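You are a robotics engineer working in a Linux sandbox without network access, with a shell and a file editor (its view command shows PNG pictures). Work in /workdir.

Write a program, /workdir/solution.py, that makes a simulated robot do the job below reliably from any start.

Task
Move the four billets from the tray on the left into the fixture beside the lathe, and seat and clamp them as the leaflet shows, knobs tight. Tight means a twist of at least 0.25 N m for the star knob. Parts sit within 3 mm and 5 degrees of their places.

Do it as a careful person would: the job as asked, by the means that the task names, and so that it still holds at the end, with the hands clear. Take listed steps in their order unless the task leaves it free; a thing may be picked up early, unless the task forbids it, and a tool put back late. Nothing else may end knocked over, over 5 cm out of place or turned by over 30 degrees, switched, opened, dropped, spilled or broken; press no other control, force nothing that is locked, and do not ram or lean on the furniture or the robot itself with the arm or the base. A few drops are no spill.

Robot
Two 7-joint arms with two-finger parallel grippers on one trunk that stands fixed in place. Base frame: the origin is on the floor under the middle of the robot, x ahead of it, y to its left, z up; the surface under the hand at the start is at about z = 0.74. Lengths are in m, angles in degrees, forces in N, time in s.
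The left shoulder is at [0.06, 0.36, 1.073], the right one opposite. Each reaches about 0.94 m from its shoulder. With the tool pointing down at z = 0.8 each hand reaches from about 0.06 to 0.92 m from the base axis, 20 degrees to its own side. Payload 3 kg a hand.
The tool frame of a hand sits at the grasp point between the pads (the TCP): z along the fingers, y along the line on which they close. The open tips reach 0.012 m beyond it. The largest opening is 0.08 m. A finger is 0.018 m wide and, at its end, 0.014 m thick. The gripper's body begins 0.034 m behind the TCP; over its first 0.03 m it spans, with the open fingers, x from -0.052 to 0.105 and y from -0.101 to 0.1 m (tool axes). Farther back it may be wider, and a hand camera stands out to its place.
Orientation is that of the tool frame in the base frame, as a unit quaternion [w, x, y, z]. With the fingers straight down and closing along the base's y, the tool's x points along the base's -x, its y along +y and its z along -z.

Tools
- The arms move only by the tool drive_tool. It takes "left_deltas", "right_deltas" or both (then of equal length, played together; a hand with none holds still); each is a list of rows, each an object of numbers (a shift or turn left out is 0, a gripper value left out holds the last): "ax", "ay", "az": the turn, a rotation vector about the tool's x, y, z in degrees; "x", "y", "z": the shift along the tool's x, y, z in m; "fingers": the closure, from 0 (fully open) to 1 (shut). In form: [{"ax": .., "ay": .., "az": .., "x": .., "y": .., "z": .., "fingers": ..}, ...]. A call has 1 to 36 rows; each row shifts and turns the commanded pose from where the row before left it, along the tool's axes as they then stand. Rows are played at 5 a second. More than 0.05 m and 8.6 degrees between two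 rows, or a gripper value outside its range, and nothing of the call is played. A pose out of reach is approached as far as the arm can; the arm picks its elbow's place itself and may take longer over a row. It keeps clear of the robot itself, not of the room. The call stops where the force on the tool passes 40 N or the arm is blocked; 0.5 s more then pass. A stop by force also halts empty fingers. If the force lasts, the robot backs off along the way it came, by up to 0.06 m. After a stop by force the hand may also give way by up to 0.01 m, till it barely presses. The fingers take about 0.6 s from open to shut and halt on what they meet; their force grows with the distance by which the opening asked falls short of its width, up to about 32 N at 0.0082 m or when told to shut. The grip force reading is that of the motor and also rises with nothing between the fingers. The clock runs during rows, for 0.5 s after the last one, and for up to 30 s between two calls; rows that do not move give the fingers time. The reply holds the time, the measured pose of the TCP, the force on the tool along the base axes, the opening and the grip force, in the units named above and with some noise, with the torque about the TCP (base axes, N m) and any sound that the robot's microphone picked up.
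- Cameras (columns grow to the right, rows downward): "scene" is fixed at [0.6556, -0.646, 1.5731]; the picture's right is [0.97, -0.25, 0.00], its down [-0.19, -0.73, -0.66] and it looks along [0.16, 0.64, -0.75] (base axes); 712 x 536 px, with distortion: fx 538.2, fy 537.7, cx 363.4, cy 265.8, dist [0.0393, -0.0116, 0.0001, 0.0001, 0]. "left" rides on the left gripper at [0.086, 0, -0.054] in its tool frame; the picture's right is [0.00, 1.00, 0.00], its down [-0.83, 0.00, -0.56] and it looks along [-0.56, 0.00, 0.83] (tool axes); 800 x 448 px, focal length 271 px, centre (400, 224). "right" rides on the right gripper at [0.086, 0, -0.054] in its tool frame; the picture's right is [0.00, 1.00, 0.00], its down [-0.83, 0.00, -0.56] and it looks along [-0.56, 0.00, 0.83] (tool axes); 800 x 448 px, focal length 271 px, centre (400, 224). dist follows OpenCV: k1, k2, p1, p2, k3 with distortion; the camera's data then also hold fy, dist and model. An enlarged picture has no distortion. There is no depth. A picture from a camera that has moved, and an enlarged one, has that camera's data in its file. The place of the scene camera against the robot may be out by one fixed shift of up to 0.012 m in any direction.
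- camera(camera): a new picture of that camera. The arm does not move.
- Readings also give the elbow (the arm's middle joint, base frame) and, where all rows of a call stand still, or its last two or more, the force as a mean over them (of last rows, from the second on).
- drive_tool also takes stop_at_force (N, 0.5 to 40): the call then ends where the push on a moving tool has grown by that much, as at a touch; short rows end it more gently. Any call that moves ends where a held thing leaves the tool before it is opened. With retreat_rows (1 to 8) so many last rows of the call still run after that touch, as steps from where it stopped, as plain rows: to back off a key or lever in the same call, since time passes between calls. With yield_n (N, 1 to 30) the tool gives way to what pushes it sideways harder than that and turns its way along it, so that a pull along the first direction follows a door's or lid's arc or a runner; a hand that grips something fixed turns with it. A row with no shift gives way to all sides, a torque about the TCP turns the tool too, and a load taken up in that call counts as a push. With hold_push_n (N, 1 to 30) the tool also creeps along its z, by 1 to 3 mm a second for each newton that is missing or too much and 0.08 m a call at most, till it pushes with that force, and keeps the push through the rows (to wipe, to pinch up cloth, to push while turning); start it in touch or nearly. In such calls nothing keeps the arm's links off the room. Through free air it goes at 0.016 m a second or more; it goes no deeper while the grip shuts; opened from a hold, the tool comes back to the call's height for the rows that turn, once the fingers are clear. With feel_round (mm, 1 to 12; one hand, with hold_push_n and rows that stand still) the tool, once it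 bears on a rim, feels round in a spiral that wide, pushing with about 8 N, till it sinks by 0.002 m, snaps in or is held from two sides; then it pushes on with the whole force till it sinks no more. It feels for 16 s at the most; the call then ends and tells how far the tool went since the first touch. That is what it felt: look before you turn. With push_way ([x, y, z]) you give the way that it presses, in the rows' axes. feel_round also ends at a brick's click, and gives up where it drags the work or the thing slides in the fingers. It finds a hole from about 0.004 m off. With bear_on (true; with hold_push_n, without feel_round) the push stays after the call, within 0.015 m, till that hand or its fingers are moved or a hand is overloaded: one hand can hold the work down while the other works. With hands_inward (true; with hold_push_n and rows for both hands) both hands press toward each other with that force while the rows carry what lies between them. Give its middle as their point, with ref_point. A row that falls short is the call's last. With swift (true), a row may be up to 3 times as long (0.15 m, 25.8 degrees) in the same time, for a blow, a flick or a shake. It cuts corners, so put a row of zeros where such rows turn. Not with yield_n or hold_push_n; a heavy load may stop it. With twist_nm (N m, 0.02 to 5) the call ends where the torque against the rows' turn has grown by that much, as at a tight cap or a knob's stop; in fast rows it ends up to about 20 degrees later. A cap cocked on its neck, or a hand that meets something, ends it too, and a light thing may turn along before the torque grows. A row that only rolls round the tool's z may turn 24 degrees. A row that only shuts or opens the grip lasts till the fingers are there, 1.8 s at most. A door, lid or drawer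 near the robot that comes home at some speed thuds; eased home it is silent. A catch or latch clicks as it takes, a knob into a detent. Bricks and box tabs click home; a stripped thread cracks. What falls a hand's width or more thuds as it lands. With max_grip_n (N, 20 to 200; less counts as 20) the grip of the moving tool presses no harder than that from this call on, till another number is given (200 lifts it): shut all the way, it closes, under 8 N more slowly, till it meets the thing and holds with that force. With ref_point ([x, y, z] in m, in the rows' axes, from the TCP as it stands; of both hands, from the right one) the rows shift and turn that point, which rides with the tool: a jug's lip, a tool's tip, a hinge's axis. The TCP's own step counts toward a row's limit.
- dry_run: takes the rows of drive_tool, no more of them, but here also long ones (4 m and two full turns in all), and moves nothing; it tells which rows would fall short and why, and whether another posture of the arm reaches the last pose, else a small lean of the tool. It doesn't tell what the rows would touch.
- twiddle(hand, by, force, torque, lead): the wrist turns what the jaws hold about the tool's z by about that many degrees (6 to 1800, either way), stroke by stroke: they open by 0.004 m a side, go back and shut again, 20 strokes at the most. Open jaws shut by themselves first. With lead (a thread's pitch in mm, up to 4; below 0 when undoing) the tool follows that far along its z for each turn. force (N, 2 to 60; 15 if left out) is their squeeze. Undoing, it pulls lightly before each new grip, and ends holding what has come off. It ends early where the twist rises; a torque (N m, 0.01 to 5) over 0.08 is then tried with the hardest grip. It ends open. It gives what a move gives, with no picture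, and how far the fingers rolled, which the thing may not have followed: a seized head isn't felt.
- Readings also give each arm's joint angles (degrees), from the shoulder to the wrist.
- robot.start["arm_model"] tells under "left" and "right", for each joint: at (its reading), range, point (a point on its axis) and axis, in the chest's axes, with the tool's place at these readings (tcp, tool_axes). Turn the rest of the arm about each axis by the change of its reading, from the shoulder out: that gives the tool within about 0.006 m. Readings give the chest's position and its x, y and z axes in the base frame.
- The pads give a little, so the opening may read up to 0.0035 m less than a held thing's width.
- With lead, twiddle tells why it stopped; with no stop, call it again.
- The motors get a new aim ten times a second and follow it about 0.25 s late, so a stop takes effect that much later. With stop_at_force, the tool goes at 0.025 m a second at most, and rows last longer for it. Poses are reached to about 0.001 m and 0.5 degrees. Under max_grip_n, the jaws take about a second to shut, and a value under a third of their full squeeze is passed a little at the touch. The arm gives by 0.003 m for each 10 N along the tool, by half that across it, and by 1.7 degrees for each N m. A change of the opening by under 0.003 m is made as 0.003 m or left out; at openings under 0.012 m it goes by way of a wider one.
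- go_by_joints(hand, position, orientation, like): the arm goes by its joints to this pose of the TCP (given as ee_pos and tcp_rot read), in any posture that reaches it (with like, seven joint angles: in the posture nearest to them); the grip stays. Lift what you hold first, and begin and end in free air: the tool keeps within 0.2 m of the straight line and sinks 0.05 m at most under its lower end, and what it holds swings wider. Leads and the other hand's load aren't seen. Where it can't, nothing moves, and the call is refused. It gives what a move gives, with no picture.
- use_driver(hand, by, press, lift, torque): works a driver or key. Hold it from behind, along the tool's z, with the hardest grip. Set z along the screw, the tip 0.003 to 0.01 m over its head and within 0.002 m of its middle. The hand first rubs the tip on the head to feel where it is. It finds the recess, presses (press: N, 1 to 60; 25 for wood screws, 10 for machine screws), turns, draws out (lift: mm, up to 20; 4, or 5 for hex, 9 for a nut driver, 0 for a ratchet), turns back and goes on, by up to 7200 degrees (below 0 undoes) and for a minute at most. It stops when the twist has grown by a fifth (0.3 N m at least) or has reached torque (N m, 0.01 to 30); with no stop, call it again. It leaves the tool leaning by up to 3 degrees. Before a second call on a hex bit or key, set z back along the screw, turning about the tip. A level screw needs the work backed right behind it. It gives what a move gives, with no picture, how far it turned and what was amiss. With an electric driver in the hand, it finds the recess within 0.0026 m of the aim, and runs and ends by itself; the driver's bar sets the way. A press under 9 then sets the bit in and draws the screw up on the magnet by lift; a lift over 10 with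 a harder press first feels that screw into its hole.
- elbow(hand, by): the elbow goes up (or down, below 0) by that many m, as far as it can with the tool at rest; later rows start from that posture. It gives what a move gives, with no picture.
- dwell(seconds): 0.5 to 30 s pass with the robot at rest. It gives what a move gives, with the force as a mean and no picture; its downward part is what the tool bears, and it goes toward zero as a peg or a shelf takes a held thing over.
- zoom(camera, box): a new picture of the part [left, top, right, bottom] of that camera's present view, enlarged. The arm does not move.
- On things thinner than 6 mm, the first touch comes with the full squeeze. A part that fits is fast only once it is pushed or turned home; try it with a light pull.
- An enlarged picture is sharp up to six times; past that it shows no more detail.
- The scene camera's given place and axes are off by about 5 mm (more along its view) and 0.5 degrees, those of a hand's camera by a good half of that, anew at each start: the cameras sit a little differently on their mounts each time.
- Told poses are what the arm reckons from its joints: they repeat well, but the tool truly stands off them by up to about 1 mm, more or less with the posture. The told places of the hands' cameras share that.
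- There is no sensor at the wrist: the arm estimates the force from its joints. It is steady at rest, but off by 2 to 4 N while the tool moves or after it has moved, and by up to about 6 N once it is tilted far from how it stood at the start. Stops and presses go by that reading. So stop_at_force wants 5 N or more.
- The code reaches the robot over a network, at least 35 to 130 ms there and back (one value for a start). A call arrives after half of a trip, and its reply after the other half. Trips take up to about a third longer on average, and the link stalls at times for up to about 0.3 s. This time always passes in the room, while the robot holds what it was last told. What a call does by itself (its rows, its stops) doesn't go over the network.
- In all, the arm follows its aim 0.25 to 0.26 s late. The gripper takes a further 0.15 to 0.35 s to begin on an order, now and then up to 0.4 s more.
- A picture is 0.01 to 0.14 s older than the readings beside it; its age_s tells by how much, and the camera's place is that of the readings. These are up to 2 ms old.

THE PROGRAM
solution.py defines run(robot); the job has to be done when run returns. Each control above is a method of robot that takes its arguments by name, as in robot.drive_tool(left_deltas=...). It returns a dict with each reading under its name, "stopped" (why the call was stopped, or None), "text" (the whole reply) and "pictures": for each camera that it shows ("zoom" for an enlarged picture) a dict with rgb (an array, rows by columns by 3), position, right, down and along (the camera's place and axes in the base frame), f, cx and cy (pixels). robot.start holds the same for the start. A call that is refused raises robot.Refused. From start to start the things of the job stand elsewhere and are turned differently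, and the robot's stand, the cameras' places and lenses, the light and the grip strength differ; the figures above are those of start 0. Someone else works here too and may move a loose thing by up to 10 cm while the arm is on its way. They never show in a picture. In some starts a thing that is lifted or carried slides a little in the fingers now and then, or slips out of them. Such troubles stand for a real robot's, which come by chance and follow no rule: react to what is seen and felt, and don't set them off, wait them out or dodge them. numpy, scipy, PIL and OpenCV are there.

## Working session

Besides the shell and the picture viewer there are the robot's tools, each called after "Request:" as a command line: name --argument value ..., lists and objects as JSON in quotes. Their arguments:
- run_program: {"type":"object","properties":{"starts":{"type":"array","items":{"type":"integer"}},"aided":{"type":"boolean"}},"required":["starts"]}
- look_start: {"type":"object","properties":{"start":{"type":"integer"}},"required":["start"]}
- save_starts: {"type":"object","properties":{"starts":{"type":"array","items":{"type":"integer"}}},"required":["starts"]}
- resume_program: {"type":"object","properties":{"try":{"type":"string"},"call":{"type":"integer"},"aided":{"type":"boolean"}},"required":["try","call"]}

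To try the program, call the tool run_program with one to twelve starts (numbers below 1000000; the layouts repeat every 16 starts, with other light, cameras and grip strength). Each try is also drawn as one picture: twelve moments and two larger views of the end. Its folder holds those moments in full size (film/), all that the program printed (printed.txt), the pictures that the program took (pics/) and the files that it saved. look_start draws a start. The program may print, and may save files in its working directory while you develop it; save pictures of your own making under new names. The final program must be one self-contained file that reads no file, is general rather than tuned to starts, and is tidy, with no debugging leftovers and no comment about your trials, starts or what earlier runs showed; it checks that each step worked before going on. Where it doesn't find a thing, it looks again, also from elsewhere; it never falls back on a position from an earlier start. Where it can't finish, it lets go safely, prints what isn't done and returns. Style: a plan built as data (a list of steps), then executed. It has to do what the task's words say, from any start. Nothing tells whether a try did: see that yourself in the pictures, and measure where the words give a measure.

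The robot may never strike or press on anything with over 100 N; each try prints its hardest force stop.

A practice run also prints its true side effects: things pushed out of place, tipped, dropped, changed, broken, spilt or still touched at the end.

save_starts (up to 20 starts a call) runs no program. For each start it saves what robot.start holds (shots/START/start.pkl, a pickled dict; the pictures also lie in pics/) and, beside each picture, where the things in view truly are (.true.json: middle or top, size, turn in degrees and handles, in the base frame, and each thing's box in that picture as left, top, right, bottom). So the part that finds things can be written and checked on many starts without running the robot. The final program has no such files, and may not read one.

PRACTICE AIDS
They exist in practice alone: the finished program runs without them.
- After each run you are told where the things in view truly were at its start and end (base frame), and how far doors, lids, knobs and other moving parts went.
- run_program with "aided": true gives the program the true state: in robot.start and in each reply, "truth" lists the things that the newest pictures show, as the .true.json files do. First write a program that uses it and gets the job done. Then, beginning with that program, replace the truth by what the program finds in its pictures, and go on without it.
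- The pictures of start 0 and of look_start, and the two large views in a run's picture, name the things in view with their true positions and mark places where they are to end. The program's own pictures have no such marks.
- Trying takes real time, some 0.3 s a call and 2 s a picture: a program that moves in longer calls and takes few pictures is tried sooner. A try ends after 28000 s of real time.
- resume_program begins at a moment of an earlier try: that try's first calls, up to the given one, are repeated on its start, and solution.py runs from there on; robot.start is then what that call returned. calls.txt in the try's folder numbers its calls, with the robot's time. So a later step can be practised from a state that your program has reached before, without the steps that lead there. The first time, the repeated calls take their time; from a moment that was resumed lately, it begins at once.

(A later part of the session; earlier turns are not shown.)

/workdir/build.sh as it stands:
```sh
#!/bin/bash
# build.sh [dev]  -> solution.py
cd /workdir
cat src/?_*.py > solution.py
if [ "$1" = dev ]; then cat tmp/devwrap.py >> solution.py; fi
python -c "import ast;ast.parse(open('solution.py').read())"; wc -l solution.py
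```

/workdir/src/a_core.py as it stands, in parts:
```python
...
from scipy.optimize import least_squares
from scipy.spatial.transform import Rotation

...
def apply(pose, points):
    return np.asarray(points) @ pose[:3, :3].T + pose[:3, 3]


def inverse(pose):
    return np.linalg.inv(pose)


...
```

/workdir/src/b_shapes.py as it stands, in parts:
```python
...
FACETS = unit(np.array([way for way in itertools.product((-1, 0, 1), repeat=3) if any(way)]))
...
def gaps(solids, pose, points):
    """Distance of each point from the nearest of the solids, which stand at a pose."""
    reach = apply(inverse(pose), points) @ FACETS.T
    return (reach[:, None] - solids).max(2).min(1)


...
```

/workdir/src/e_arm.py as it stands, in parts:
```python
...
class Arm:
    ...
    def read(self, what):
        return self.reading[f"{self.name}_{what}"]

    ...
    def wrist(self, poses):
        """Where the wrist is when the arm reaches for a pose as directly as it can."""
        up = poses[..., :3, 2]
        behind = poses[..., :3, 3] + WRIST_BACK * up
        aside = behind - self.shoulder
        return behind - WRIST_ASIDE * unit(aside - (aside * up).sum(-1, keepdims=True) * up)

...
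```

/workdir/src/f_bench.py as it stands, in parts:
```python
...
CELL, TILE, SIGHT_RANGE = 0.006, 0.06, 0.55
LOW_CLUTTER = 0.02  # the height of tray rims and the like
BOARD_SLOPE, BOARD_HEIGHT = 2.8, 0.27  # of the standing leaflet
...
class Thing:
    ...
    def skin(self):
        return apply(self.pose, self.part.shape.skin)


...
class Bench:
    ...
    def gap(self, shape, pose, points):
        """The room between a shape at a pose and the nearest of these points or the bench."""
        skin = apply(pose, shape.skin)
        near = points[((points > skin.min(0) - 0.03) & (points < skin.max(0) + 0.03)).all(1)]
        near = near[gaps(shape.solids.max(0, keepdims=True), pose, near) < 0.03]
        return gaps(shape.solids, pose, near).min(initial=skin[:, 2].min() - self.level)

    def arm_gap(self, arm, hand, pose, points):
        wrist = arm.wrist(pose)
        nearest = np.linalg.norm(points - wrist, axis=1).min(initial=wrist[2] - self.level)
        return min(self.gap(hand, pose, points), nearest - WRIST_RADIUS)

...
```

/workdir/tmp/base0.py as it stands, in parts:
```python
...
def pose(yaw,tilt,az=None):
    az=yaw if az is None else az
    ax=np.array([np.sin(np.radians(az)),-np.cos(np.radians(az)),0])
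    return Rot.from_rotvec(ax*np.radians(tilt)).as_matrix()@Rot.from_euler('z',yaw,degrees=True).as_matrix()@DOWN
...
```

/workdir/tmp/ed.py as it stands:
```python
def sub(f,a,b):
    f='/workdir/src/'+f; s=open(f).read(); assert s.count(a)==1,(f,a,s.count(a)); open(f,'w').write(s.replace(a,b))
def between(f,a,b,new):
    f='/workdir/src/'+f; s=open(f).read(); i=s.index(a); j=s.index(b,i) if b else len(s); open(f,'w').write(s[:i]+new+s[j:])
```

```bash
cd /workdir; python - <<'EOF'
exec(open('/workdir/tmp/ed.py').read())
sub('b_shapes.py','''    reach = apply(inverse(pose), points) @ FACETS.T
    return (reach[:, None] - solids).max(2).min(1)
''','''    reach = np.float32(FACETS @ pose[:3, :3].T @ (points - pose[:3, 3]).T)
    return (reach - np.float32(solids)[..., None]).max(1).min(0)
''')
sub('f_bench.py','''        near = points[((points > skin.min(0) - 0.03) & (points < skin.max(0) + 0.03)).all(1)]
        near = near[gaps(shape.solids.max(0, keepdims=True), pose, near) < 0.03]
        return gaps(shape.solids, pose, near).min(initial=skin[:, 2].min() - self.level)
''','''        low, high = skin.min(0), skin.max(0)
        for axis in (2, 1, 0):
            points = points[(points[:, axis] > low[axis] - AMPLE) & (points[:, axis] < high[axis] + AMPLE)]
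        return gaps(shape.solids, pose, points).min(initial=low[2] - self.level)
''')
sub('f_bench.py','LOW_CLUTTER = 0.02','AMPLE = 0.016  # more room than this is not measured\nLOW_CLUTTER = 0.02')
sub('f_bench.py','''        nearest = np.linalg.norm(points - wrist, axis=1).min(initial=wrist[2] - self.level)
''','''        nearest = cdist([wrist], points).min(initial=wrist[2] - self.level)
''')
sub('a_core.py','from scipy.spatial.transform','from scipy.spatial.distance import cdist\nfrom scipy.spatial.transform')
EOF
timeout 500 python -m cProfile -s tottime tmp/t10.py 1 2>&1 | head -24
```

```text
1 12 r0.08/18 l0.30/8 r0.24/12 l*0.04/34 r0.50/-0 l0.52/22 l0.83/0 l*0.20/0 r0.69/10 l0.69/12 r0.07/8 r0.05/0 r0.72/8 r0.81/0 rows 1427 14 s
         4392453 function calls (4350248 primitive calls) in 14.805 seconds

   Ordered by: internal time

   ncalls  tottime  percall  cumtime  percall filename:lineno(function)
    59799    5.052    0.000   10.602    0.000 <string>:834(gap)
    59895    3.161    0.000    4.768    0.000 <string>:99(gaps)
   441704    2.345    0.000    2.345    0.000 {method 'reduce' of 'numpy.ufunc' objects}
    37874    0.660    0.000    0.660    0.000 {built-in method scipy.spatial._distance_pybind.cdist_euclidean}
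    44001    0.275    0.000    0.676    0.000 <string>:559(wrist)
    61316    0.267    0.000    0.273    0.000 <string>:47(apply)
    57238    0.172    0.000    0.351    0.000 _linalg.py:2623(norm)
     4026    0.151    0.000   12.703    0.003 <string>:892(best_stance)
     4348    0.146    0.000    0.850    0.000 <string>:574(comfort)
    64178    0.134    0.000    0.134    0.000 _methods.py:98(_clip)
    12620    0.128    0.000    0.182    0.000 <string>:20(frame)
    82170    0.123    0.000    0.123    0.000 {built-in method numpy.array}
    48855    0.094    0.000    0.374    0.000 <string>:55(unit)
     4078    0.085    0.000    0.400    0.000 <string>:523(__init__)
    37874    0.084    0.000    9.286    0.000 <string>:842(arm_gap)
    37874    0.084    0.000    0.804    0.000 distance.py:2793(cdist)
   217617    0.076    0.000    0.625    0.000 {method 'min' of 'numpy.ndarray' objects}
     6190    0.076    0.000    0.105    0.000 <string>:28(angles)
```

```bash
cd /workdir; python - <<'EOF'
exec(open('/workdir/tmp/ed.py').read())
sub('f_bench.py','''            points = points[(points[:, axis] > low[axis] - AMPLE) & (points[:, axis] < high[axis] + AMPLE)]
''','''            points = points.compress((points[:, axis] > low[axis] - AMPLE) & (points[:, axis] < high[axis] + AMPLE), 0)
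''')
EOF
timeout 550 python tmp/t10.py 0 1 2 3 4 5 6 7 8 9 10 11 12 13 14 15 2>&1 | head -24
```

```text
0 12 r0.08/18 l0.44/2 l*0.09/0 r0.30/10 l0.06/-44 l0.51/22 l0.82/0 l*0.20/0 r0.69/10 l0.68/12 r0.07/8 r0.05/0 r0.72/8 r0.81/0 rows 1377 11 s
1 12 r0.08/18 l0.30/8 r0.24/12 l*0.04/34 r0.50/-0 l0.52/22 l0.83/0 l*0.20/0 r0.69/10 l0.69/12 r0.07/8 r0.05/0 r0.72/8 r0.81/0 rows 1427 12 s
2 12 r0.08/18 l0.35/4 r0.11/20 l0.06/-44 l0.52/22 l0.83/0 l*0.20/0 r0.69/10 l0.69/12 r0.66/8 r0.05/0 r0.72/8 r0.81/0 rows 1330 8 s
3 12 r0.08/18 l0.44/0 r0.30/10 l0.07/28 l0.52/22 l0.83/0 l*0.20/0 r0.69/10 l0.69/12 r0.07/8 r0.05/0 l0.72/8 r0.81/0 rows 1371 9 s
4 12 r0.08/18 l0.49/0 r0.29/10 l0.07/-44 l0.52/22 l0.83/0 l*0.20/0 r0.69/10 l0.69/12 r0.06/8 r0.04/22 r0.72/8 r0.80/0 rows 1358 9 s
5 12 r0.08/18 l0.47/0 r0.28/10 l0.09/26 l0.52/22 l0.82/0 l*0.20/0 r0.69/10 l0.69/12 r0.68/8 r0.05/0 r0.71/8 r0.80/0 rows 1291 8 s
6 12 r0.08/18 l0.43/0 r0.22/14 l0.09/26 l0.51/22 l0.82/0 l*0.20/0 r0.69/10 l0.68/12 r0.07/8 r0.04/8 r0.72/8 r0.80/0 rows 1280 9 s
7 12 r0.08/18 l0.49/0 r0.29/10 l0.15/24 l0.51/22 l0.79/2 l*0.20/0 r0.69/10 l0.68/12 r0.06/10 r0.03/24 r0.72/8 r0.80/0 rows 1273 8 s
8 12 l0.07/18 l0.49/0 r0.30/10 l0.14/24 l0.52/22 l0.83/0 l*0.20/0 r0.69/10 l0.69/12 r0.07/8 r0.04/22 r0.72/8 r0.80/0 rows 1235 8 s
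9 12 r0.08/18 l0.48/0 r0.18/14 l0.12/24 l0.51/22 l0.82/0 l*0.20/0 r0.68/10 l0.68/12 r0.07/8 r0.05/0 r0.71/8 r0.81/0 rows 1271 9 s
10 12 r0.08/18 l0.49/0 r0.29/10 l0.07/28 l0.51/22 l0.81/0 l*0.20/0 r0.69/10 l0.68/12 r0.06/8 r0.04/22 r0.72/8 r0.80/0 rows 1273 9 s
11 12 r0.08/18 l0.31/6 r0.29/10 l0.04/-42 l0.51/22 l0.82/0 l*0.20/0 r0.69/10 l0.68/12 r0.67/8 r0.05/0 r0.72/8 r0.81/0 rows 1388 10 s
12 12 r0.08/18 l0.43/0 r0.22/14 l*0.06/34 r0.49/-0 l0.51/22 l0.82/0 l*0.20/0 r0.69/10 l0.68/12 r0.07/8 r0.04/24 r0.72/8 r0.81/0 rows 1478 10 s
13 12 r0.08/18 l0.49/0 r0.21/14 l0.07/-44 l0.51/22 l0.82/0 l*0.20/0 r0.69/10 l0.68/12 r0.06/8 r0.03/24 r0.72/8 r0.81/0 rows 1315 8 s
14 12 r0.08/18 l0.40/4 r0.12/18 l0.07/-44 l0.51/22 l0.74/6 l*0.20/0 r0.69/10 l0.68/12 r0.06/8 r0.04/6 r0.71/8 r0.80/0 rows 1401 9 s
15 12 r0.08/18 l0.49/0 r0.28/10 l0.06/-44 l0.52/22 l0.75/6 l*0.20/0 r0.69/10 l0.69/12 r0.07/8 r0.05/0 r0.71/8 r0.80/0 rows 1371 9 s
```

```bash
cd /workdir; timeout 500 python tmp/t8.py 2>&1 | tail -20
```

```text
32 prepare 20.1 missing [] [1.09 1.12 1.21] [1.17 1.16 1.18]
  errs [2.8, 2.0, 3.3, 1.4, 2.0, 2.1, 0.7, 6.7, 1.6, 0.4, 3.0, 3.0]
  spots [[0.612, -0.099], [0.612, -0.015], [0.594, 0.123], [0.612, 0.201]]
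33 prepare 21.8 missing [] [1.09 1.15 1.18] [1.01 1.04 1.05]
  errs [0.7, 2.2, 2.9, 2.7, 1.6, 2.4, 3.0, 1.9, 2.8, 2.4, 2.0, 2.9]
  spots [[0.612, -0.097], [0.612, -0.013], [0.63, 0.065], [0.612, -0.181]]
35 prepare 20.6 missing [] [0.96 0.96 0.96] [0.93 0.88 0.87]
  errs [0.8, 0.7, 0.6, 1.2, 1.2, 1.3, 2.2, 1.8, 1.6, 0.8, 0.8, 0.6]
  spots [[0.612, -0.098], [0.588, 0.1], [0.648, -0.026], [0.666, 0.082]]
38 prepare 21.5 missing [] [1.06 1.13 1.24] [1.06 1.15 1.27]
  errs [1.7, 1.8, 1.3, 1.2, 0.8, 0.8, 2.2, 2.8, 2.6, 0.5, 1.5, 1.8]
  spots [[0.612, -0.099], [0.612, -0.015], [0.63, 0.063], [0.594, -0.177]]
41 prepare 22.7 missing [] [0.98 0.94 0.92] [0.95 0.94 0.92]
  errs [1.5, 2.3, 1.5, 1.6, 2.1, 1.9, 1.7, 5.9, 2.9, 3.1, 2.7, 1.9]
  spots [[0.613, -0.051], [0.613, 0.033], [0.613, 0.213], [0.589, -0.183]]
44 prepare 21.4 missing [] [1.01 1.01 1.04] [1.02 1.08 1.16]
  errs [1.2, 2.1, 0.6, 1.6, 1.1, 1.3, 1.8, 1.0, 0.2, 2.1, 2.1, 2.2]
  spots [[0.612, -0.087], [0.612, -0.003], [0.63, 0.075], [0.612, -0.261]]
```

```bash
cd /workdir; ./build.sh dev
```

```text
1312 solution.py
```

Request:
run_program --starts '[48,49,52,55,59,60]' --aided true

```text
start 48: the program ran to its end; ended at 864 s after 381 calls; force stops 10, the hardest at 48 N; side effects: none; picture: runs/023_start48/film.png
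truly, at the start (base frame, m): black seat bush middle [0.667, 0.09, 0.754], turned -76.0 degrees; long aluminium billet middle [0.754, 0.39, 0.781], turned -77.0 degrees; black seat bush middle [0.815, 0.157, 0.754], turned -118.0 degrees; long aluminium billet middle [0.858, 0.326, 0.781], turned -77.0 degrees; strap clamp middle [0.82, -0.298, 0.759], turned -77.0 degrees; bronze seat bush middle [0.721, 0.197, 0.754], turned -86.0 degrees; short brass billet middle [0.774, 0.306, 0.775], turned -77.0 degrees; bronze seat bush middle [0.917, 0.168, 0.754], turned -96.0 degrees; short brass billet middle [0.838, 0.41, 0.775], turned -77.0 degrees; strap clamp middle [0.836, -0.367, 0.759], turned -77.0 degrees; star knob middle [0.63, -0.232, 0.753], turned -57.0 degrees; star knob middle [0.765, -0.219, 0.753], turned -89.0 degrees; blue billet tray middle [0.806, 0.358, 0.75], turned -77.0 degrees; strap rest middle [0.828, -0.333, 0.748], turned -77.0 degrees
truly, at the end (base frame, m): black seat bush middle [0.828, 0.0, 0.766], turned -11.0 degrees; long aluminium billet middle [0.828, 0.0, 0.789], turned -75.0 degrees; black seat bush middle [0.732, 0.0, 0.766], turned -148.0 degrees; long aluminium billet middle [0.733, 0.0, 0.789], turned -107.0 degrees; strap clamp middle [0.78, -0.1, 0.817], turned -90.0 degrees; bronze seat bush middle [0.828, -0.1, 0.766], turned -176.0 degrees; short brass billet middle [0.828, -0.1, 0.782], turned -167.0 degrees; bronze seat bush middle [0.732, -0.1, 0.766], turned -96.0 degrees; short brass billet middle [0.733, -0.101, 0.782], turned -121.0 degrees; strap clamp middle [0.78, -0.001, 0.83], turned -90.0 degrees; star knob middle [0.63, -0.232, 0.753], turned -57.0 degrees; star knob middle [0.78, 0.0, 0.854],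 turned -113.0 degrees; billet fixture leaflet middle [1.126, 0.07, 0.873], turned -83.0 degrees; strap rest middle [0.828, -0.333, 0.748], turned -77.0 degrees; blue billet tray middle [0.806, 0.358, 0.75], turned -77.0 degrees
tighten the left star knob: the left arm did not get there: stopped in row 4 (left hand): the force on the tool passed its limit at 48 N (the readings are from after the stop); the commanded pose is now the measured one
seat the right star knob: the left arm has no free way
seat the right star knob: the left arm has no free way
seat the right star knob: the left arm has no free way
seat the right star knob: the left arm has no free way
seat the right star knob: the left arm has no free way
seat the right star knob: the left arm has no free way
seat the right star knob: the left arm has no free way
seat the right star knob: the left arm has no free way
seat the right star knob: the left arm has no free way
seat the right star knob: the left arm has no free way
Stopping: could not seat the right star knob
Not done: seat the right star knob; tighten the right star knob
The hands are not clear yet: the left arm has no free way
The hands are not clear yet: the left arm has no free way
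The hands are not clear yet: the left arm has no free way
calls 381 pics 55 sim 864s real 908s

start 49: the program ran to its end; ended at 997 s after 425 calls; force stops 0; side effects: none; picture: runs/023_start49/film.png
truly, at the start (base frame, m): black seat bush middle [0.636, 0.155, 0.754], turned -96.0 degrees; long aluminium billet middle [0.709, 0.404, 0.781], turned -119.0 degrees; black seat bush middle [0.839, 0.167, 0.754], turned -92.0 degrees; long aluminium billet middle [0.743, 0.287, 0.781], turned -119.0 degrees; strap clamp middle [0.811, -0.262, 0.759], turned -69.0 degrees; bronze seat bush middle [0.71, 0.139, 0.754], turned -89.0 degrees; short brass billet middle [0.667, 0.329, 0.775], turned -119.0 degrees; bronze seat bush middle [0.891, 0.096, 0.754], turned -96.0 degrees; short brass billet middle [0.784, 0.363, 0.775], turned -119.0 degrees; strap clamp middle [0.836, -0.327, 0.759], turned -69.0 degrees; star knob middle [0.676, -0.253, 0.753], turned -80.0 degrees; star knob middle [0.696, -0.41, 0.753], turned -54.0 degrees; strap rest middle [0.823, -0.295, 0.748], turned -69.0 degrees; blue billet tray middle [0.726, 0.346, 0.75], turned -119.0 degrees
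truly, at the end (base frame, m): black seat bush middle [0.828, -0.001, 0.766], turned -126.0 degrees; long aluminium billet middle [0.828, -0.001, 0.789], turned -119.0 degrees; black seat bush middle [0.732, 0.0, 0.766], turned -138.0 degrees; long aluminium billet middle [0.732, -0.001, 0.789], turned -89.0 degrees; strap clamp middle [0.811, -0.262, 0.759], turned -69.0 degrees; bronze seat bush middle [0.828, -0.101, 0.766], turned -104.0 degrees; short brass billet middle [0.612, -0.097, 0.755], turned 0.0 degrees; bronze seat bush middle [0.732, -0.1, 0.766], turned 141.0 degrees; short brass billet middle [0.829, -0.101, 0.782], turned 91.0 degrees; strap clamp middle [0.836, -0.327, 0.759], turned -69.0 degrees; star knob middle [0.676, -0.253, 0.753], turned -80.0 degrees; star knob middle [0.696, -0.41, 0.753], turned -54.0 degrees; blue billet tray middle [0.726, 0.347, 0.75], turned -119.0 degrees
seat the near right bronze seat bush: the left arm did not get there: stopped in row 5 (left hand): the held thing left the tool; the commanded pose is now the measured one
seat the far right short brass billet: the left arm did not get there: stopped in row 10 (left hand): the held thing left the tool; the commanded pose is now the measured one
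Stopping: could not seat the near right short brass billet
Not done: seat the near right short brass billet; seat the left strap clamp; seat the right strap clamp; seat the left star knob; tighten the left star knob; seat the right star knob; tighten the right star knob
calls 425 pics 66 sim 997s real 1503s

start 52: the program ran to its end; ended at 1138 s after 448 calls; force stops 1, the hardest at 40 N; side effects: none; picture: runs/023_start52/film.png
truly, at the start (base frame, m): black seat bush middle [0.604, 0.143, 0.754], turned -71.0 degrees; long aluminium billet middle [0.711, 0.399, 0.781], turned -126.0 degrees; black seat bush middle [0.74, 0.15, 0.754], turned -65.0 degrees; long aluminium billet middle [0.729, 0.279, 0.781], turned -126.0 degrees; strap clamp middle [0.854, -0.326, 0.759], turned -127.0 degrees; bronze seat bush middle [0.619, 0.043, 0.754], turned -96.0 degrees; short brass billet middle [0.66, 0.33, 0.775], turned -126.0 degrees; bronze seat bush middle [0.915, 0.172, 0.754], turned -126.0 degrees; short brass billet middle [0.78, 0.348, 0.775], turned -126.0 degrees; strap clamp middle [0.813, -0.382, 0.759], turned -127.0 degrees; star knob middle [0.658, -0.213, 0.753], turned -53.0 degrees; star knob middle [0.621, -0.347, 0.753], turned -97.0 degrees; blue billet tray middle [0.72, 0.339, 0.75], turned -126.0 degrees; strap rest middle [0.834, -0.354, 0.748], turned -127.0 degrees
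truly, at the end (base frame, m): black seat bush middle [0.828, 0.0, 0.766], turned -11.0 degrees; long aluminium billet middle [0.828, 0.0, 0.789], turned -80.0 degrees; black seat bush middle [0.732, 0.0, 0.766], turned -95.0 degrees; long aluminium billet middle [0.732, 0.0, 0.789], turned -142.0 degrees; strap clamp middle [0.78, -0.101, 0.817], turned -90.0 degrees; bronze seat bush middle [0.828, -0.1, 0.766], turned 158.0 degrees; short brass billet middle [0.828, -0.1, 0.782], turned 146.0 degrees; bronze seat bush middle [0.732, -0.101, 0.766], turned -125.0 degrees; short brass billet middle [0.732, -0.101, 0.782], turned -171.0 degrees; strap clamp middle [0.78, 0.0, 0.83], turned -90.0 degrees; star knob middle [0.78, -0.1, 0.841], turned -106.0 degrees; star knob middle [0.78, 0.0, 0.854], turned -114.0 degrees; blue billet tray middle [0.72, 0.339, 0.75], turned -126.0 degrees
seat the far left long aluminium billet: the hand met something on its way to the long aluminium billet
seat the far left long aluminium billet: the hand met something on its way to the long aluminium billet
seat the far left long aluminium billet: the hand met something on its way to the long aluminium billet
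seat the far left long aluminium billet: the hand met something on its way to the long aluminium billet
seat the far left long aluminium billet: the hand met something on its way to the long aluminium billet
seat the far left long aluminium billet: the hand met something on its way to the long aluminium billet
seat the far left long aluminium billet: the left arm did not get there: it fell short
calls 448 pics 73 sim 1138s real 1126s

start 55: the program ran to its end; ended at 998 s after 376 calls; force stops 0; side effects: none; picture: runs/023_start55/film.png
truly, at the start (base frame, m): black seat bush middle [0.612, 0.128, 0.754], turned -126.0 degrees; long aluminium billet middle [0.762, 0.347, 0.781], turned -96.0 degrees; black seat bush middle [0.782, 0.119, 0.754], turned -106.0 degrees; long aluminium billet middle [0.839, 0.254, 0.781], turned -96.0 degrees; strap clamp middle [0.898, -0.308, 0.759], turned -124.0 degrees; bronze seat bush middle [0.617, 0.015, 0.754], turned -97.0 degrees; short brass billet middle [0.754, 0.262, 0.775], turned -96.0 degrees; bronze seat bush middle [0.877, 0.142, 0.754], turned -84.0 degrees; short brass billet middle [0.847, 0.339, 0.775], turned -96.0 degrees; strap clamp middle [0.859, -0.366, 0.759], turned -124.0 degrees; star knob middle [0.751, -0.284, 0.753], turned -53.0 degrees; star knob middle [0.588, -0.322, 0.753], turned -95.0 degrees; blue billet tray middle [0.8, 0.301, 0.75], turned -96.0 degrees
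truly, at the end (base frame, m): black seat bush middle [0.829, 0.0, 0.766], turned 145.0 degrees; long aluminium billet middle [0.829, 0.0, 0.789], turned -95.0 degrees; black seat bush middle [0.732, 0.0, 0.766], turned -77.0 degrees; long aluminium billet middle [0.733, 0.0, 0.789], turned -125.0 degrees; strap clamp middle [0.78, -0.099, 0.817], turned -90.0 degrees; bronze seat bush middle [0.828, -0.1, 0.766], turned -138.0 degrees; short brass billet middle [0.828, -0.1, 0.782], turned 175.0 degrees; bronze seat bush middle [0.732, -0.1, 0.766], turned -70.0 degrees; short brass billet middle [0.733, -0.1, 0.782], turned -140.0 degrees; strap clamp middle [0.78, 0.0, 0.83], turned -90.0 degrees; star knob middle [0.78, -0.1, 0.841], turned -45.0 degrees; star knob middle [0.78, 0.0, 0.854], turned -106.0 degrees
seat the far right bronze seat bush: the bronze seat bush is not where it should be
calls 376 pics 58 sim 998s real 976s

start 59: the program ran to its end; ended at 678 s after 320 calls; force stops 0; side effects: none; picture: runs/023_start59/film.png
truly, at the start (base frame, m): black seat bush middle [0.701, 0.158, 0.754], turned -74.0 degrees; long aluminium billet middle [0.652, 0.383, 0.781], turned -77.0 degrees; black seat bush middle [0.826, 0.129, 0.754], turned -79.0 degrees; long aluminium billet middle [0.756, 0.319, 0.781], turned -77.0 degrees; strap clamp middle [0.813, -0.331, 0.759], turned -91.0 degrees; bronze seat bush middle [0.601, 0.029, 0.754], turned -87.0 degrees; short brass billet middle [0.672, 0.3, 0.775], turned -77.0 degrees; bronze seat bush middle [0.903, 0.095, 0.754], turned -94.0 degrees; short brass billet middle [0.736, 0.403, 0.775], turned -77.0 degrees; strap clamp middle [0.812, -0.401, 0.759],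 turned -91.0 degrees; star knob middle [0.608, -0.27, 0.753], turned -78.0 degrees; star knob middle [0.692, -0.404, 0.753], turned -83.0 degrees; blue billet tray middle [0.704, 0.351, 0.75], turned -77.0 degrees; strap rest middle [0.813, -0.366, 0.748], turned -91.0 degrees
truly, at the end (base frame, m): black seat bush middle [0.829, 0.0, 0.766], turned -104.0 degrees; long aluminium billet middle [0.829, 0.0, 0.789], turned -76.0 degrees; black seat bush middle [0.733, 0.0, 0.766], turned -124.0 degrees; long aluminium billet middle [0.733, 0.0, 0.789], turned -47.0 degrees; strap clamp middle [0.813, -0.331, 0.759], turned -91.0 degrees; bronze seat bush middle [0.828, -0.1, 0.766], turned 169.0 degrees; short brass billet middle [0.829, -0.1, 0.782], turned -167.0 degrees; bronze seat bush middle [0.732, -0.1, 0.766], turned -94.0 degrees; short brass billet middle [0.736, 0.403, 0.775], turned -77.0 degrees; strap clamp middle [0.812, -0.401, 0.759], turned -91.0 degrees; star knob middle [0.608, -0.27, 0.753], turned -78.0 degrees; star knob middle [0.692, -0.404, 0.753], turned -83.0 degrees; blue billet tray middle [0.704, 0.351, 0.75], turned -77.0 degrees
seat the near right short brass billet: the hand met something on its way to the short brass billet
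seat the near right short brass billet: the hand met something on its way to the short brass billet
seat the near right short brass billet: the hand met something on its way to the short brass billet
seat the near right short brass billet: the hand met something on its way to the short brass billet
seat the near right short brass billet: the hand met something on its way to the short brass billet
seat the near right short brass billet: the hand met something on its way to the short brass billet
seat the near right short brass billet: the hand met something on its way to the short brass billet
seat the near right short brass billet: the hand met something on its way to the short brass billet
seat the near right short brass billet: the hand met something on its way to the short brass billet
seat the near right short brass billet: no hand can bring a short brass billet to its place
Stopping: could not seat the near right short brass billet
Not done: seat the near right short brass billet; seat the left strap clamp; seat the right strap clamp; seat the left star knob; tighten the left star knob; seat the right star knob; tighten the right star knob
calls 320 pics 65 sim 678s real 627s

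start 60: the program ran to its end; ended at 1034 s after 393 calls; force stops 3, the hardest at 49 N; side effects: none; picture: runs/023_start60/film.png
truly, at the start (base frame, m): black seat bush middle [0.601, 0.166, 0.754], turned -101.0 degrees; long aluminium billet middle [0.71, 0.339, 0.781], turned -88.0 degrees; black seat bush middle [0.804, 0.127, 0.754], turned -86.0 degrees; long aluminium billet middle [0.799, 0.257, 0.781], turned -88.0 degrees; strap clamp middle [0.838, -0.218, 0.759], turned -76.0 degrees; bronze seat bush middle [0.731, 0.112, 0.754], turned -82.0 degrees; short brass billet middle [0.714, 0.254, 0.775], turned -88.0 degrees; bronze seat bush middle [0.885, 0.102, 0.754], turned -117.0 degrees; short brass billet middle [0.796, 0.343, 0.775], turned -88.0 degrees; strap clamp middle [0.855, -0.286, 0.759], turned -76.0 degrees; star knob middle [0.627, -0.174, 0.753], turned -116.0 degrees; star knob middle [0.765, -0.35, 0.753], turned -89.0 degrees; blue billet tray middle [0.755, 0.298, 0.75], turned -88.0 degrees; strap rest middle [0.846, -0.252, 0.748], turned -76.0 degrees
truly, at the end (base frame, m): black seat bush middle [0.828, 0.0, 0.766], turned 155.0 degrees; long aluminium billet middle [0.828, 0.0, 0.789], turned -90.0 degrees; black seat bush middle [0.732, 0.0, 0.766], turned 5.0 degrees; long aluminium billet middle [0.732, -0.001, 0.789], turned -57.0 degrees; strap clamp middle [0.779, -0.1, 0.817], turned -90.0 degrees; bronze seat bush middle [0.828, -0.1, 0.766], turned -107.0 degrees; short brass billet middle [0.828, -0.1, 0.782], turned -174.0 degrees; bronze seat bush middle [0.732, -0.1, 0.766], turned -125.0 degrees; short brass billet middle [0.732, -0.1, 0.782], turned -133.0 degrees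; strap clamp middle [0.78, -0.001, 0.83], turned -90.0 degrees; star knob middle [0.78, -0.1, 0.841], turned -175.0 degrees; star knob middle [0.78, 0.0, 0.854], turned -115.0 degrees; blue billet tray middle [0.755, 0.298, 0.75], turned -88.0 degrees
calls 393 pics 55 sim 1034s real 1105s
```

```bash
cd /workdir; cat runs/023_start48/trace.txt | cut -c1-230 | grep -v "^\[[0-9]* [0-9]*s [0-9]*r\]       " | sed -n 1,200p | tail -95
```

```text
[194 334s 365r]   took True 0.0299 40.2
[196 339s 373r]   hold 0.79 loc [0. 0. 0.] shift [-0.5 -0.1 -0.7] turn [ 0.2 -0.  -0. ] err [-0.2  0.6  0.4] ttilt 1
[202 345s 379r]   ease True probes 0 left [-0.3 -0.3 -0.6] cmd [0. 0. 0.]
[204 348s 381r] MOVE right short brass billet final 0.68 w30 lean 0>0 pick [612.2 -97.1 793.7] [75. 10.  0.] sl 211 put [ 828.4 -100.   804.7] [-0.1 10.   0. ] sl 25
[208 362s 389r]   on 0.88 [612.6 -98.2 801. ] [75. -0.  0.] err [ 0.6  0.8 -1. ] ttilt 0
[210 366s 391r]   feel 10 left [0.5 0.5 0.3] F [0.3 0.8 2.2]
[211 367s 392r]   took True 0.0295 40.2
[213 374s 400r]   hold 0.79 loc [-0.   0.1  0.7] shift [0.2 0.2 0.6] turn [-0.1 -0.   0. ] err [ 0.7  0.8 -0.9] ttilt 1
[229 387s 416r]   ease True probes 0 left [ 0.6 -0.   0.5] cmd [0. 0. 0.]
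[232 390s 419r]   on 0.71 [827.8 -99.4 813.4] [-0.1 -1.  -0.1] err [-0.8  0.5  0.4] ttilt 0
[232 390s 419r]   is_at True [-0.6  0.6  1.6] [ 0.  -1.  -0.1]
[232 390s 419r] ## done: seat the far right short brass billet (score 0.71)
[232 390s 419r] MOVE left short brass billet final 0.68 w30 lean 0>0 pick [837.9 411.9 796.6] [-15.  12.   0.] sl 60 put [732.3 -99.2 805.7] [-59.9  12.    0. ] sl 26
[236 404s 426r]   on 0.81 [837.4 410.5 806.3] [-15.   0.   0.] err [-0.6  0.5  0.3] ttilt 0
[238 407s 429r]   feel 10 left [ 0.3  0.1 -2.2] F [ 0.9 -2.1  0.6]
[239 409s 430r]   took True 0.0297 40.0
[242 418s 441r]   hold 0.81 loc [0. 0. 0.] shift [-0.5  0.4  2.2] turn [-0.1  0.1  0. ] err [-0.4  2.   0.2] ttilt 0
[258 432s 456r]   ease True probes 0 left [-0.1  0.2  0.5] cmd [0. 0. 0.]
[261 435s 459r]   on 0.83 [732.9 -99.6 813.5] [-59.9   0.2  -0. ] err [-0.1  1.3  0.5] ttilt 0
[261 435s 459r]   is_at True [ 0.6 -0.4  0.8] [-60.    0.2  -0. ]
[261 435s 459r] ## done: seat the near right short brass billet (score 0.83)
[261 435s 459r] MOVE right strap clamp final 0.07 w24 lean 0>0 pick [ 836.4 -366.2  764.6] [13.2  8.   0. ] sl 48 put [780.5   0.1 835.2] [-0.1  8.   0. ] sl 25
[265 449s 466r]   on 0.83 [ 836.6 -365.9  768.6] [12.9  0.   0. ] err [ 0.6  1.1 -0.9] ttilt 0
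[267 453s 467r]   feel 10 left [ 1.1 -0.1 -1.2] F [-0.9 -1.1  3.5]
[268 454s 469r]   took True 0.024 39.8
[270 460s 478r]   hold 0.82 loc [-0.5  0.1  0.4] shift [-1.2  0.4  3. ] turn [-0.1 -0.  -0.1] err [ 0.7  0.7 -0.3] ttilt 0
[285 473s 495r]   ease True probes 0 left [ 0.7 -0.4  0.1] cmd [0. 0. 0.]
[288 477s 499r]   on 0.77 [780.8  -0.  839.1] [ 0.2  0.3 -0.2] err [ 0.8  0.9 -1.4] ttilt 0
[288 477s 499r]   is_at True [ 0.2 -0.1 -0.2] [ 0.3  0.3 -0.2]
[288 477s 499r] ## done: seat the left strap clamp (score 0.77)
[288 477s 499r] MOVE right strap clamp final 0.04 w24 lean 0>0 pick [ 821.  -298.7  764.7] [12.7 26.   0. ] sl 104 put [780.4 -99.9 822.2] [-0.1 26.   0. ] sl 110
[291 482s 502r]   on 0.80 [ 821.  -297.7  768.9] [12.9  0.   0. ] err [ 1.   0.3 -0.6] ttilt 0
[293 486s 504r]   feel 10 left [ 0.3 -0.2 -0.4] F [ 0.4 -0.9  2.9]
[294 487s 506r]   took True 0.024 39.5
[296 492s 515r]   hold 0.59 loc [-0.3  0.2  0.9] shift [ 0.  -0.2  1.4] turn [-0.1  0.1 -0.3] err [ 0.4 -0.1 -0.1] ttilt 0
[311 505s 530r]   ease True probes 0 left [ 0.4 -0.5 -0.6] cmd [0. 0. 0.]
[314 508s 533r]   on 0.82 [780.6 -99.7 826.3] [ 0.1  0.1 -0.6] err [ 0.6  0.2 -1.2] ttilt 0
[314 508s 533r]   is_at True [0.2 0.3 0.1] [ 0.2  0.1 -0.6]
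[314 508s 533r] ## done: seat the right strap clamp (score 0.82)
[314 508s 533r] MOVE right star knob final 0.72 w38 lean 0>0 pick [ 765.5 -219.2  760.5] [46.4  8.   0. ] sl 100 put [780.5   0.1 867.2] [59.9  8.   0. ] sl 25
[317 513s 537r]   on 0.81 [ 765.6 -218.3  766.4] [76.1 -0.   0. ] err [ 0.6  0.7 -0.1] ttilt 0
[319 517s 538r]   feel 10 left [-0.  -0.8  0.3] F [-0.9 -1.3  3.1]
[320 519s 540r]   took True 0.0374 40.2
[322 524s 548r]   hold 0.82 loc [0. 0. 0.] shift [ 1.1 -0.2 -0. ] turn [-0.1 -0.1  0. ] err [ 1.2  1.1 -0.5] ttilt 0
[327 528s 552r]   ease True probes 0 left [0.1 0.9 1.2] cmd [0. 0. 0.]
[330 532s 555r]   on 0.83 [780.5   0.2 874.6] [89.5 -0.4  0.1] err [0.4 0.1 0.1] ttilt 0
[330 532s 555r]   is_at True [-0.1  0.1  1.3] [89.7 -0.4  0.1]
[330 532s 555r] ## done: seat the left star knob (score 0.83)
[334 546s 561r]   feel 10 left [-0.9  0.7 -0.5] F [ 1.3 -0.8  0.1]
[335 552s 568r]    stop twiddle the force on the tool passed its limit at 43 N (the readings are from after the stop); the commanded pose is now the measured one
[335 552s 568r]   twiddle 720 0.45 False [781.4   0.2 867.5] [-171.4   -0.3    0.4] 
[337 601s 617r]    stop twiddle the force on the tool passed its limit at 43 N (the readings are from after the stop); the commanded pose is now the measured one
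[337 601s 617r]   twiddle 720 0.45 False [780.5   0.  864.2] [148.2  -0.3   0.9] 
[339 613s 633r]    stop twiddle the force on the tool passed its limit at 40 N (the readings are from after the stop); the commanded pose is now the measured one
[339 613s 633r]   twiddle 720 0.45 False [780.6   0.1 864.4] [-161.5   -0.3    0.4] 
[341 662s 682r]    stop twiddle the force on the tool passed its limit at 41 N (the readings are from after the stop); the commanded pose is now the measured one
[341 662s 682r]   twiddle 720 0.45 False [781.5  -0.2 861.6] [148.   -0.4   1. ] 
[343 701s 727r]    stop twiddle the force on the tool passed its limit at 40 N (the readings are from after the stop); the commanded pose is now the measured one
[343 701s 727r]   twiddle 720 0.45 False [779.9   0.1 860.3] [143.   -1.    0.8] 
[345 740s 787r]    stop twiddle the force on the tool passed its limit at 40 N (the readings are from after the stop); the commanded pose is now the measured one
[345 740s 787r]   twiddle 720 0.45 False [779.9   0.4 859.2] [138.9  -0.5   0.8] 
[347 752s 808r]    stop twiddle the force on the tool passed its limit at 43 N (the readings are from after the stop); the commanded pose is now the measured one
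[347 752s 808r]   twiddle 120 0.38 False [780.1   0.1 859.4] [-150.2    0.     0.9] 
[349 761s 822r]    stop twiddle the force on the tool passed its limit at 43 N (the readings are from after the stop); the commanded pose is now the measured one
[349 761s 822r]   twiddle 120 0.38 False [780.    0.1 859.6] [-90.3   1.1   0.6] 
[351 771s 836r]   twiddle 120 0.32 False [785.7  -2.4 860.5] [-150.3   -1.5    1.9] 
[353 782s 846r]    stop twiddle the force on the tool passed its limit at 47 N (the readings are from after the stop); the commanded pose is now the measured one
[353 782s 846r]   twiddle 120 0.32 False [779.9   0.  860.8] [-149.7    0.1    0.3] 
[354 783s 848r]    stop drive_tool stopped in row 4 (left hand): the force on the tool passed its limit at 48 N (the readings are from after the stop); the commanded pose is now the mea
[354 783s 848r] ## tighten the left star knob: the left arm did not get there: stopped in row 4 (left hand): the force on the tool passed its limit at 48 N (the readings are from after the stop); the commanded pose is now the meas
[360 797s 857r] stock True missing []
[363 805s 860r]   feel 10 left [-1.1  0.5  1.6] F [ 0.3 -0.3  0.7]
[364 822s 878r]    stop twiddle the twist at the wrist rose to the torque asked for
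[364 822s 878r]   twiddle 720 0.45 True [780.    0.2 869.5] [-125.3   -0.     0.7] 
[366 846s 899r]    stop twiddle the twist at the wrist rose to the torque asked for
[366 846s 899r]   twiddle 720 0.45 True [780.3   0.5 870.2] [53.2 -1.4  0.2] 
[368 848s 901r]   on 0.89 [779.9   0.7 867.8] [-7.9  0.1 -0.5] err [-0.1  0.6  0.3] ttilt 0
[368 848s 901r]   is_at True [-0.3 -0.2  0.6] [-8.   0.1 -0.5]
[368 848s 901r] ## done: tighten the left star knob (score 0.89)
[368 848s 901r] MOVE right star knob final 0.81 w38 lean 0>0 pick [ 630.8 -231.5  761. ] [77.5  0.   0. ] sl 211 put [780.4 -99.9 854.7] [59.9  0.   0. ] sl 41
[369 850s 901r] ## seat the right star knob: the left arm has no free way (score 0.89)
[370 851s 902r] ## seat the right star knob: the left arm has no free way (score 0.89)
[371 852s 903r] ## seat the right star knob: the left arm has no free way (score 0.89)
[372 854s 903r] ## seat the right star knob: the left arm has no free way (score 0.89)
[373 855s 904r] ## seat the right star knob: the left arm has no free way (score 0.89)
[374 856s 904r] ## seat the right star knob: the left arm has no free way (score 0.89)
[375 857s 905r] ## seat the right star knob: the left arm has no free way (score 0.89)
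[376 858s 906r] ## seat the right star knob: the left arm has no free way (score 0.89)
[377 859s 906r] ## seat the right star knob: the left arm has no free way (score 0.89)
[378 860s 907r] ## seat the right star knob: the left arm has no free way (score 0.89)
[378 860s 907r] ## Stopping: could not seat the right star knob (score 0.89)
[378 860s 907r] ## Not done: seat the right star knob; tighten the right star knob (score 0.89)
[379 862s 907r] ## The hands are not clear yet: the left arm has no free way (score 0.89)
[380 863s 908r] ## The hands are not clear yet: the left arm has no free way (score 0.89)
[381 864s 908r] ## The hands are not clear yet: the left arm has no free way (score 0.89)
```

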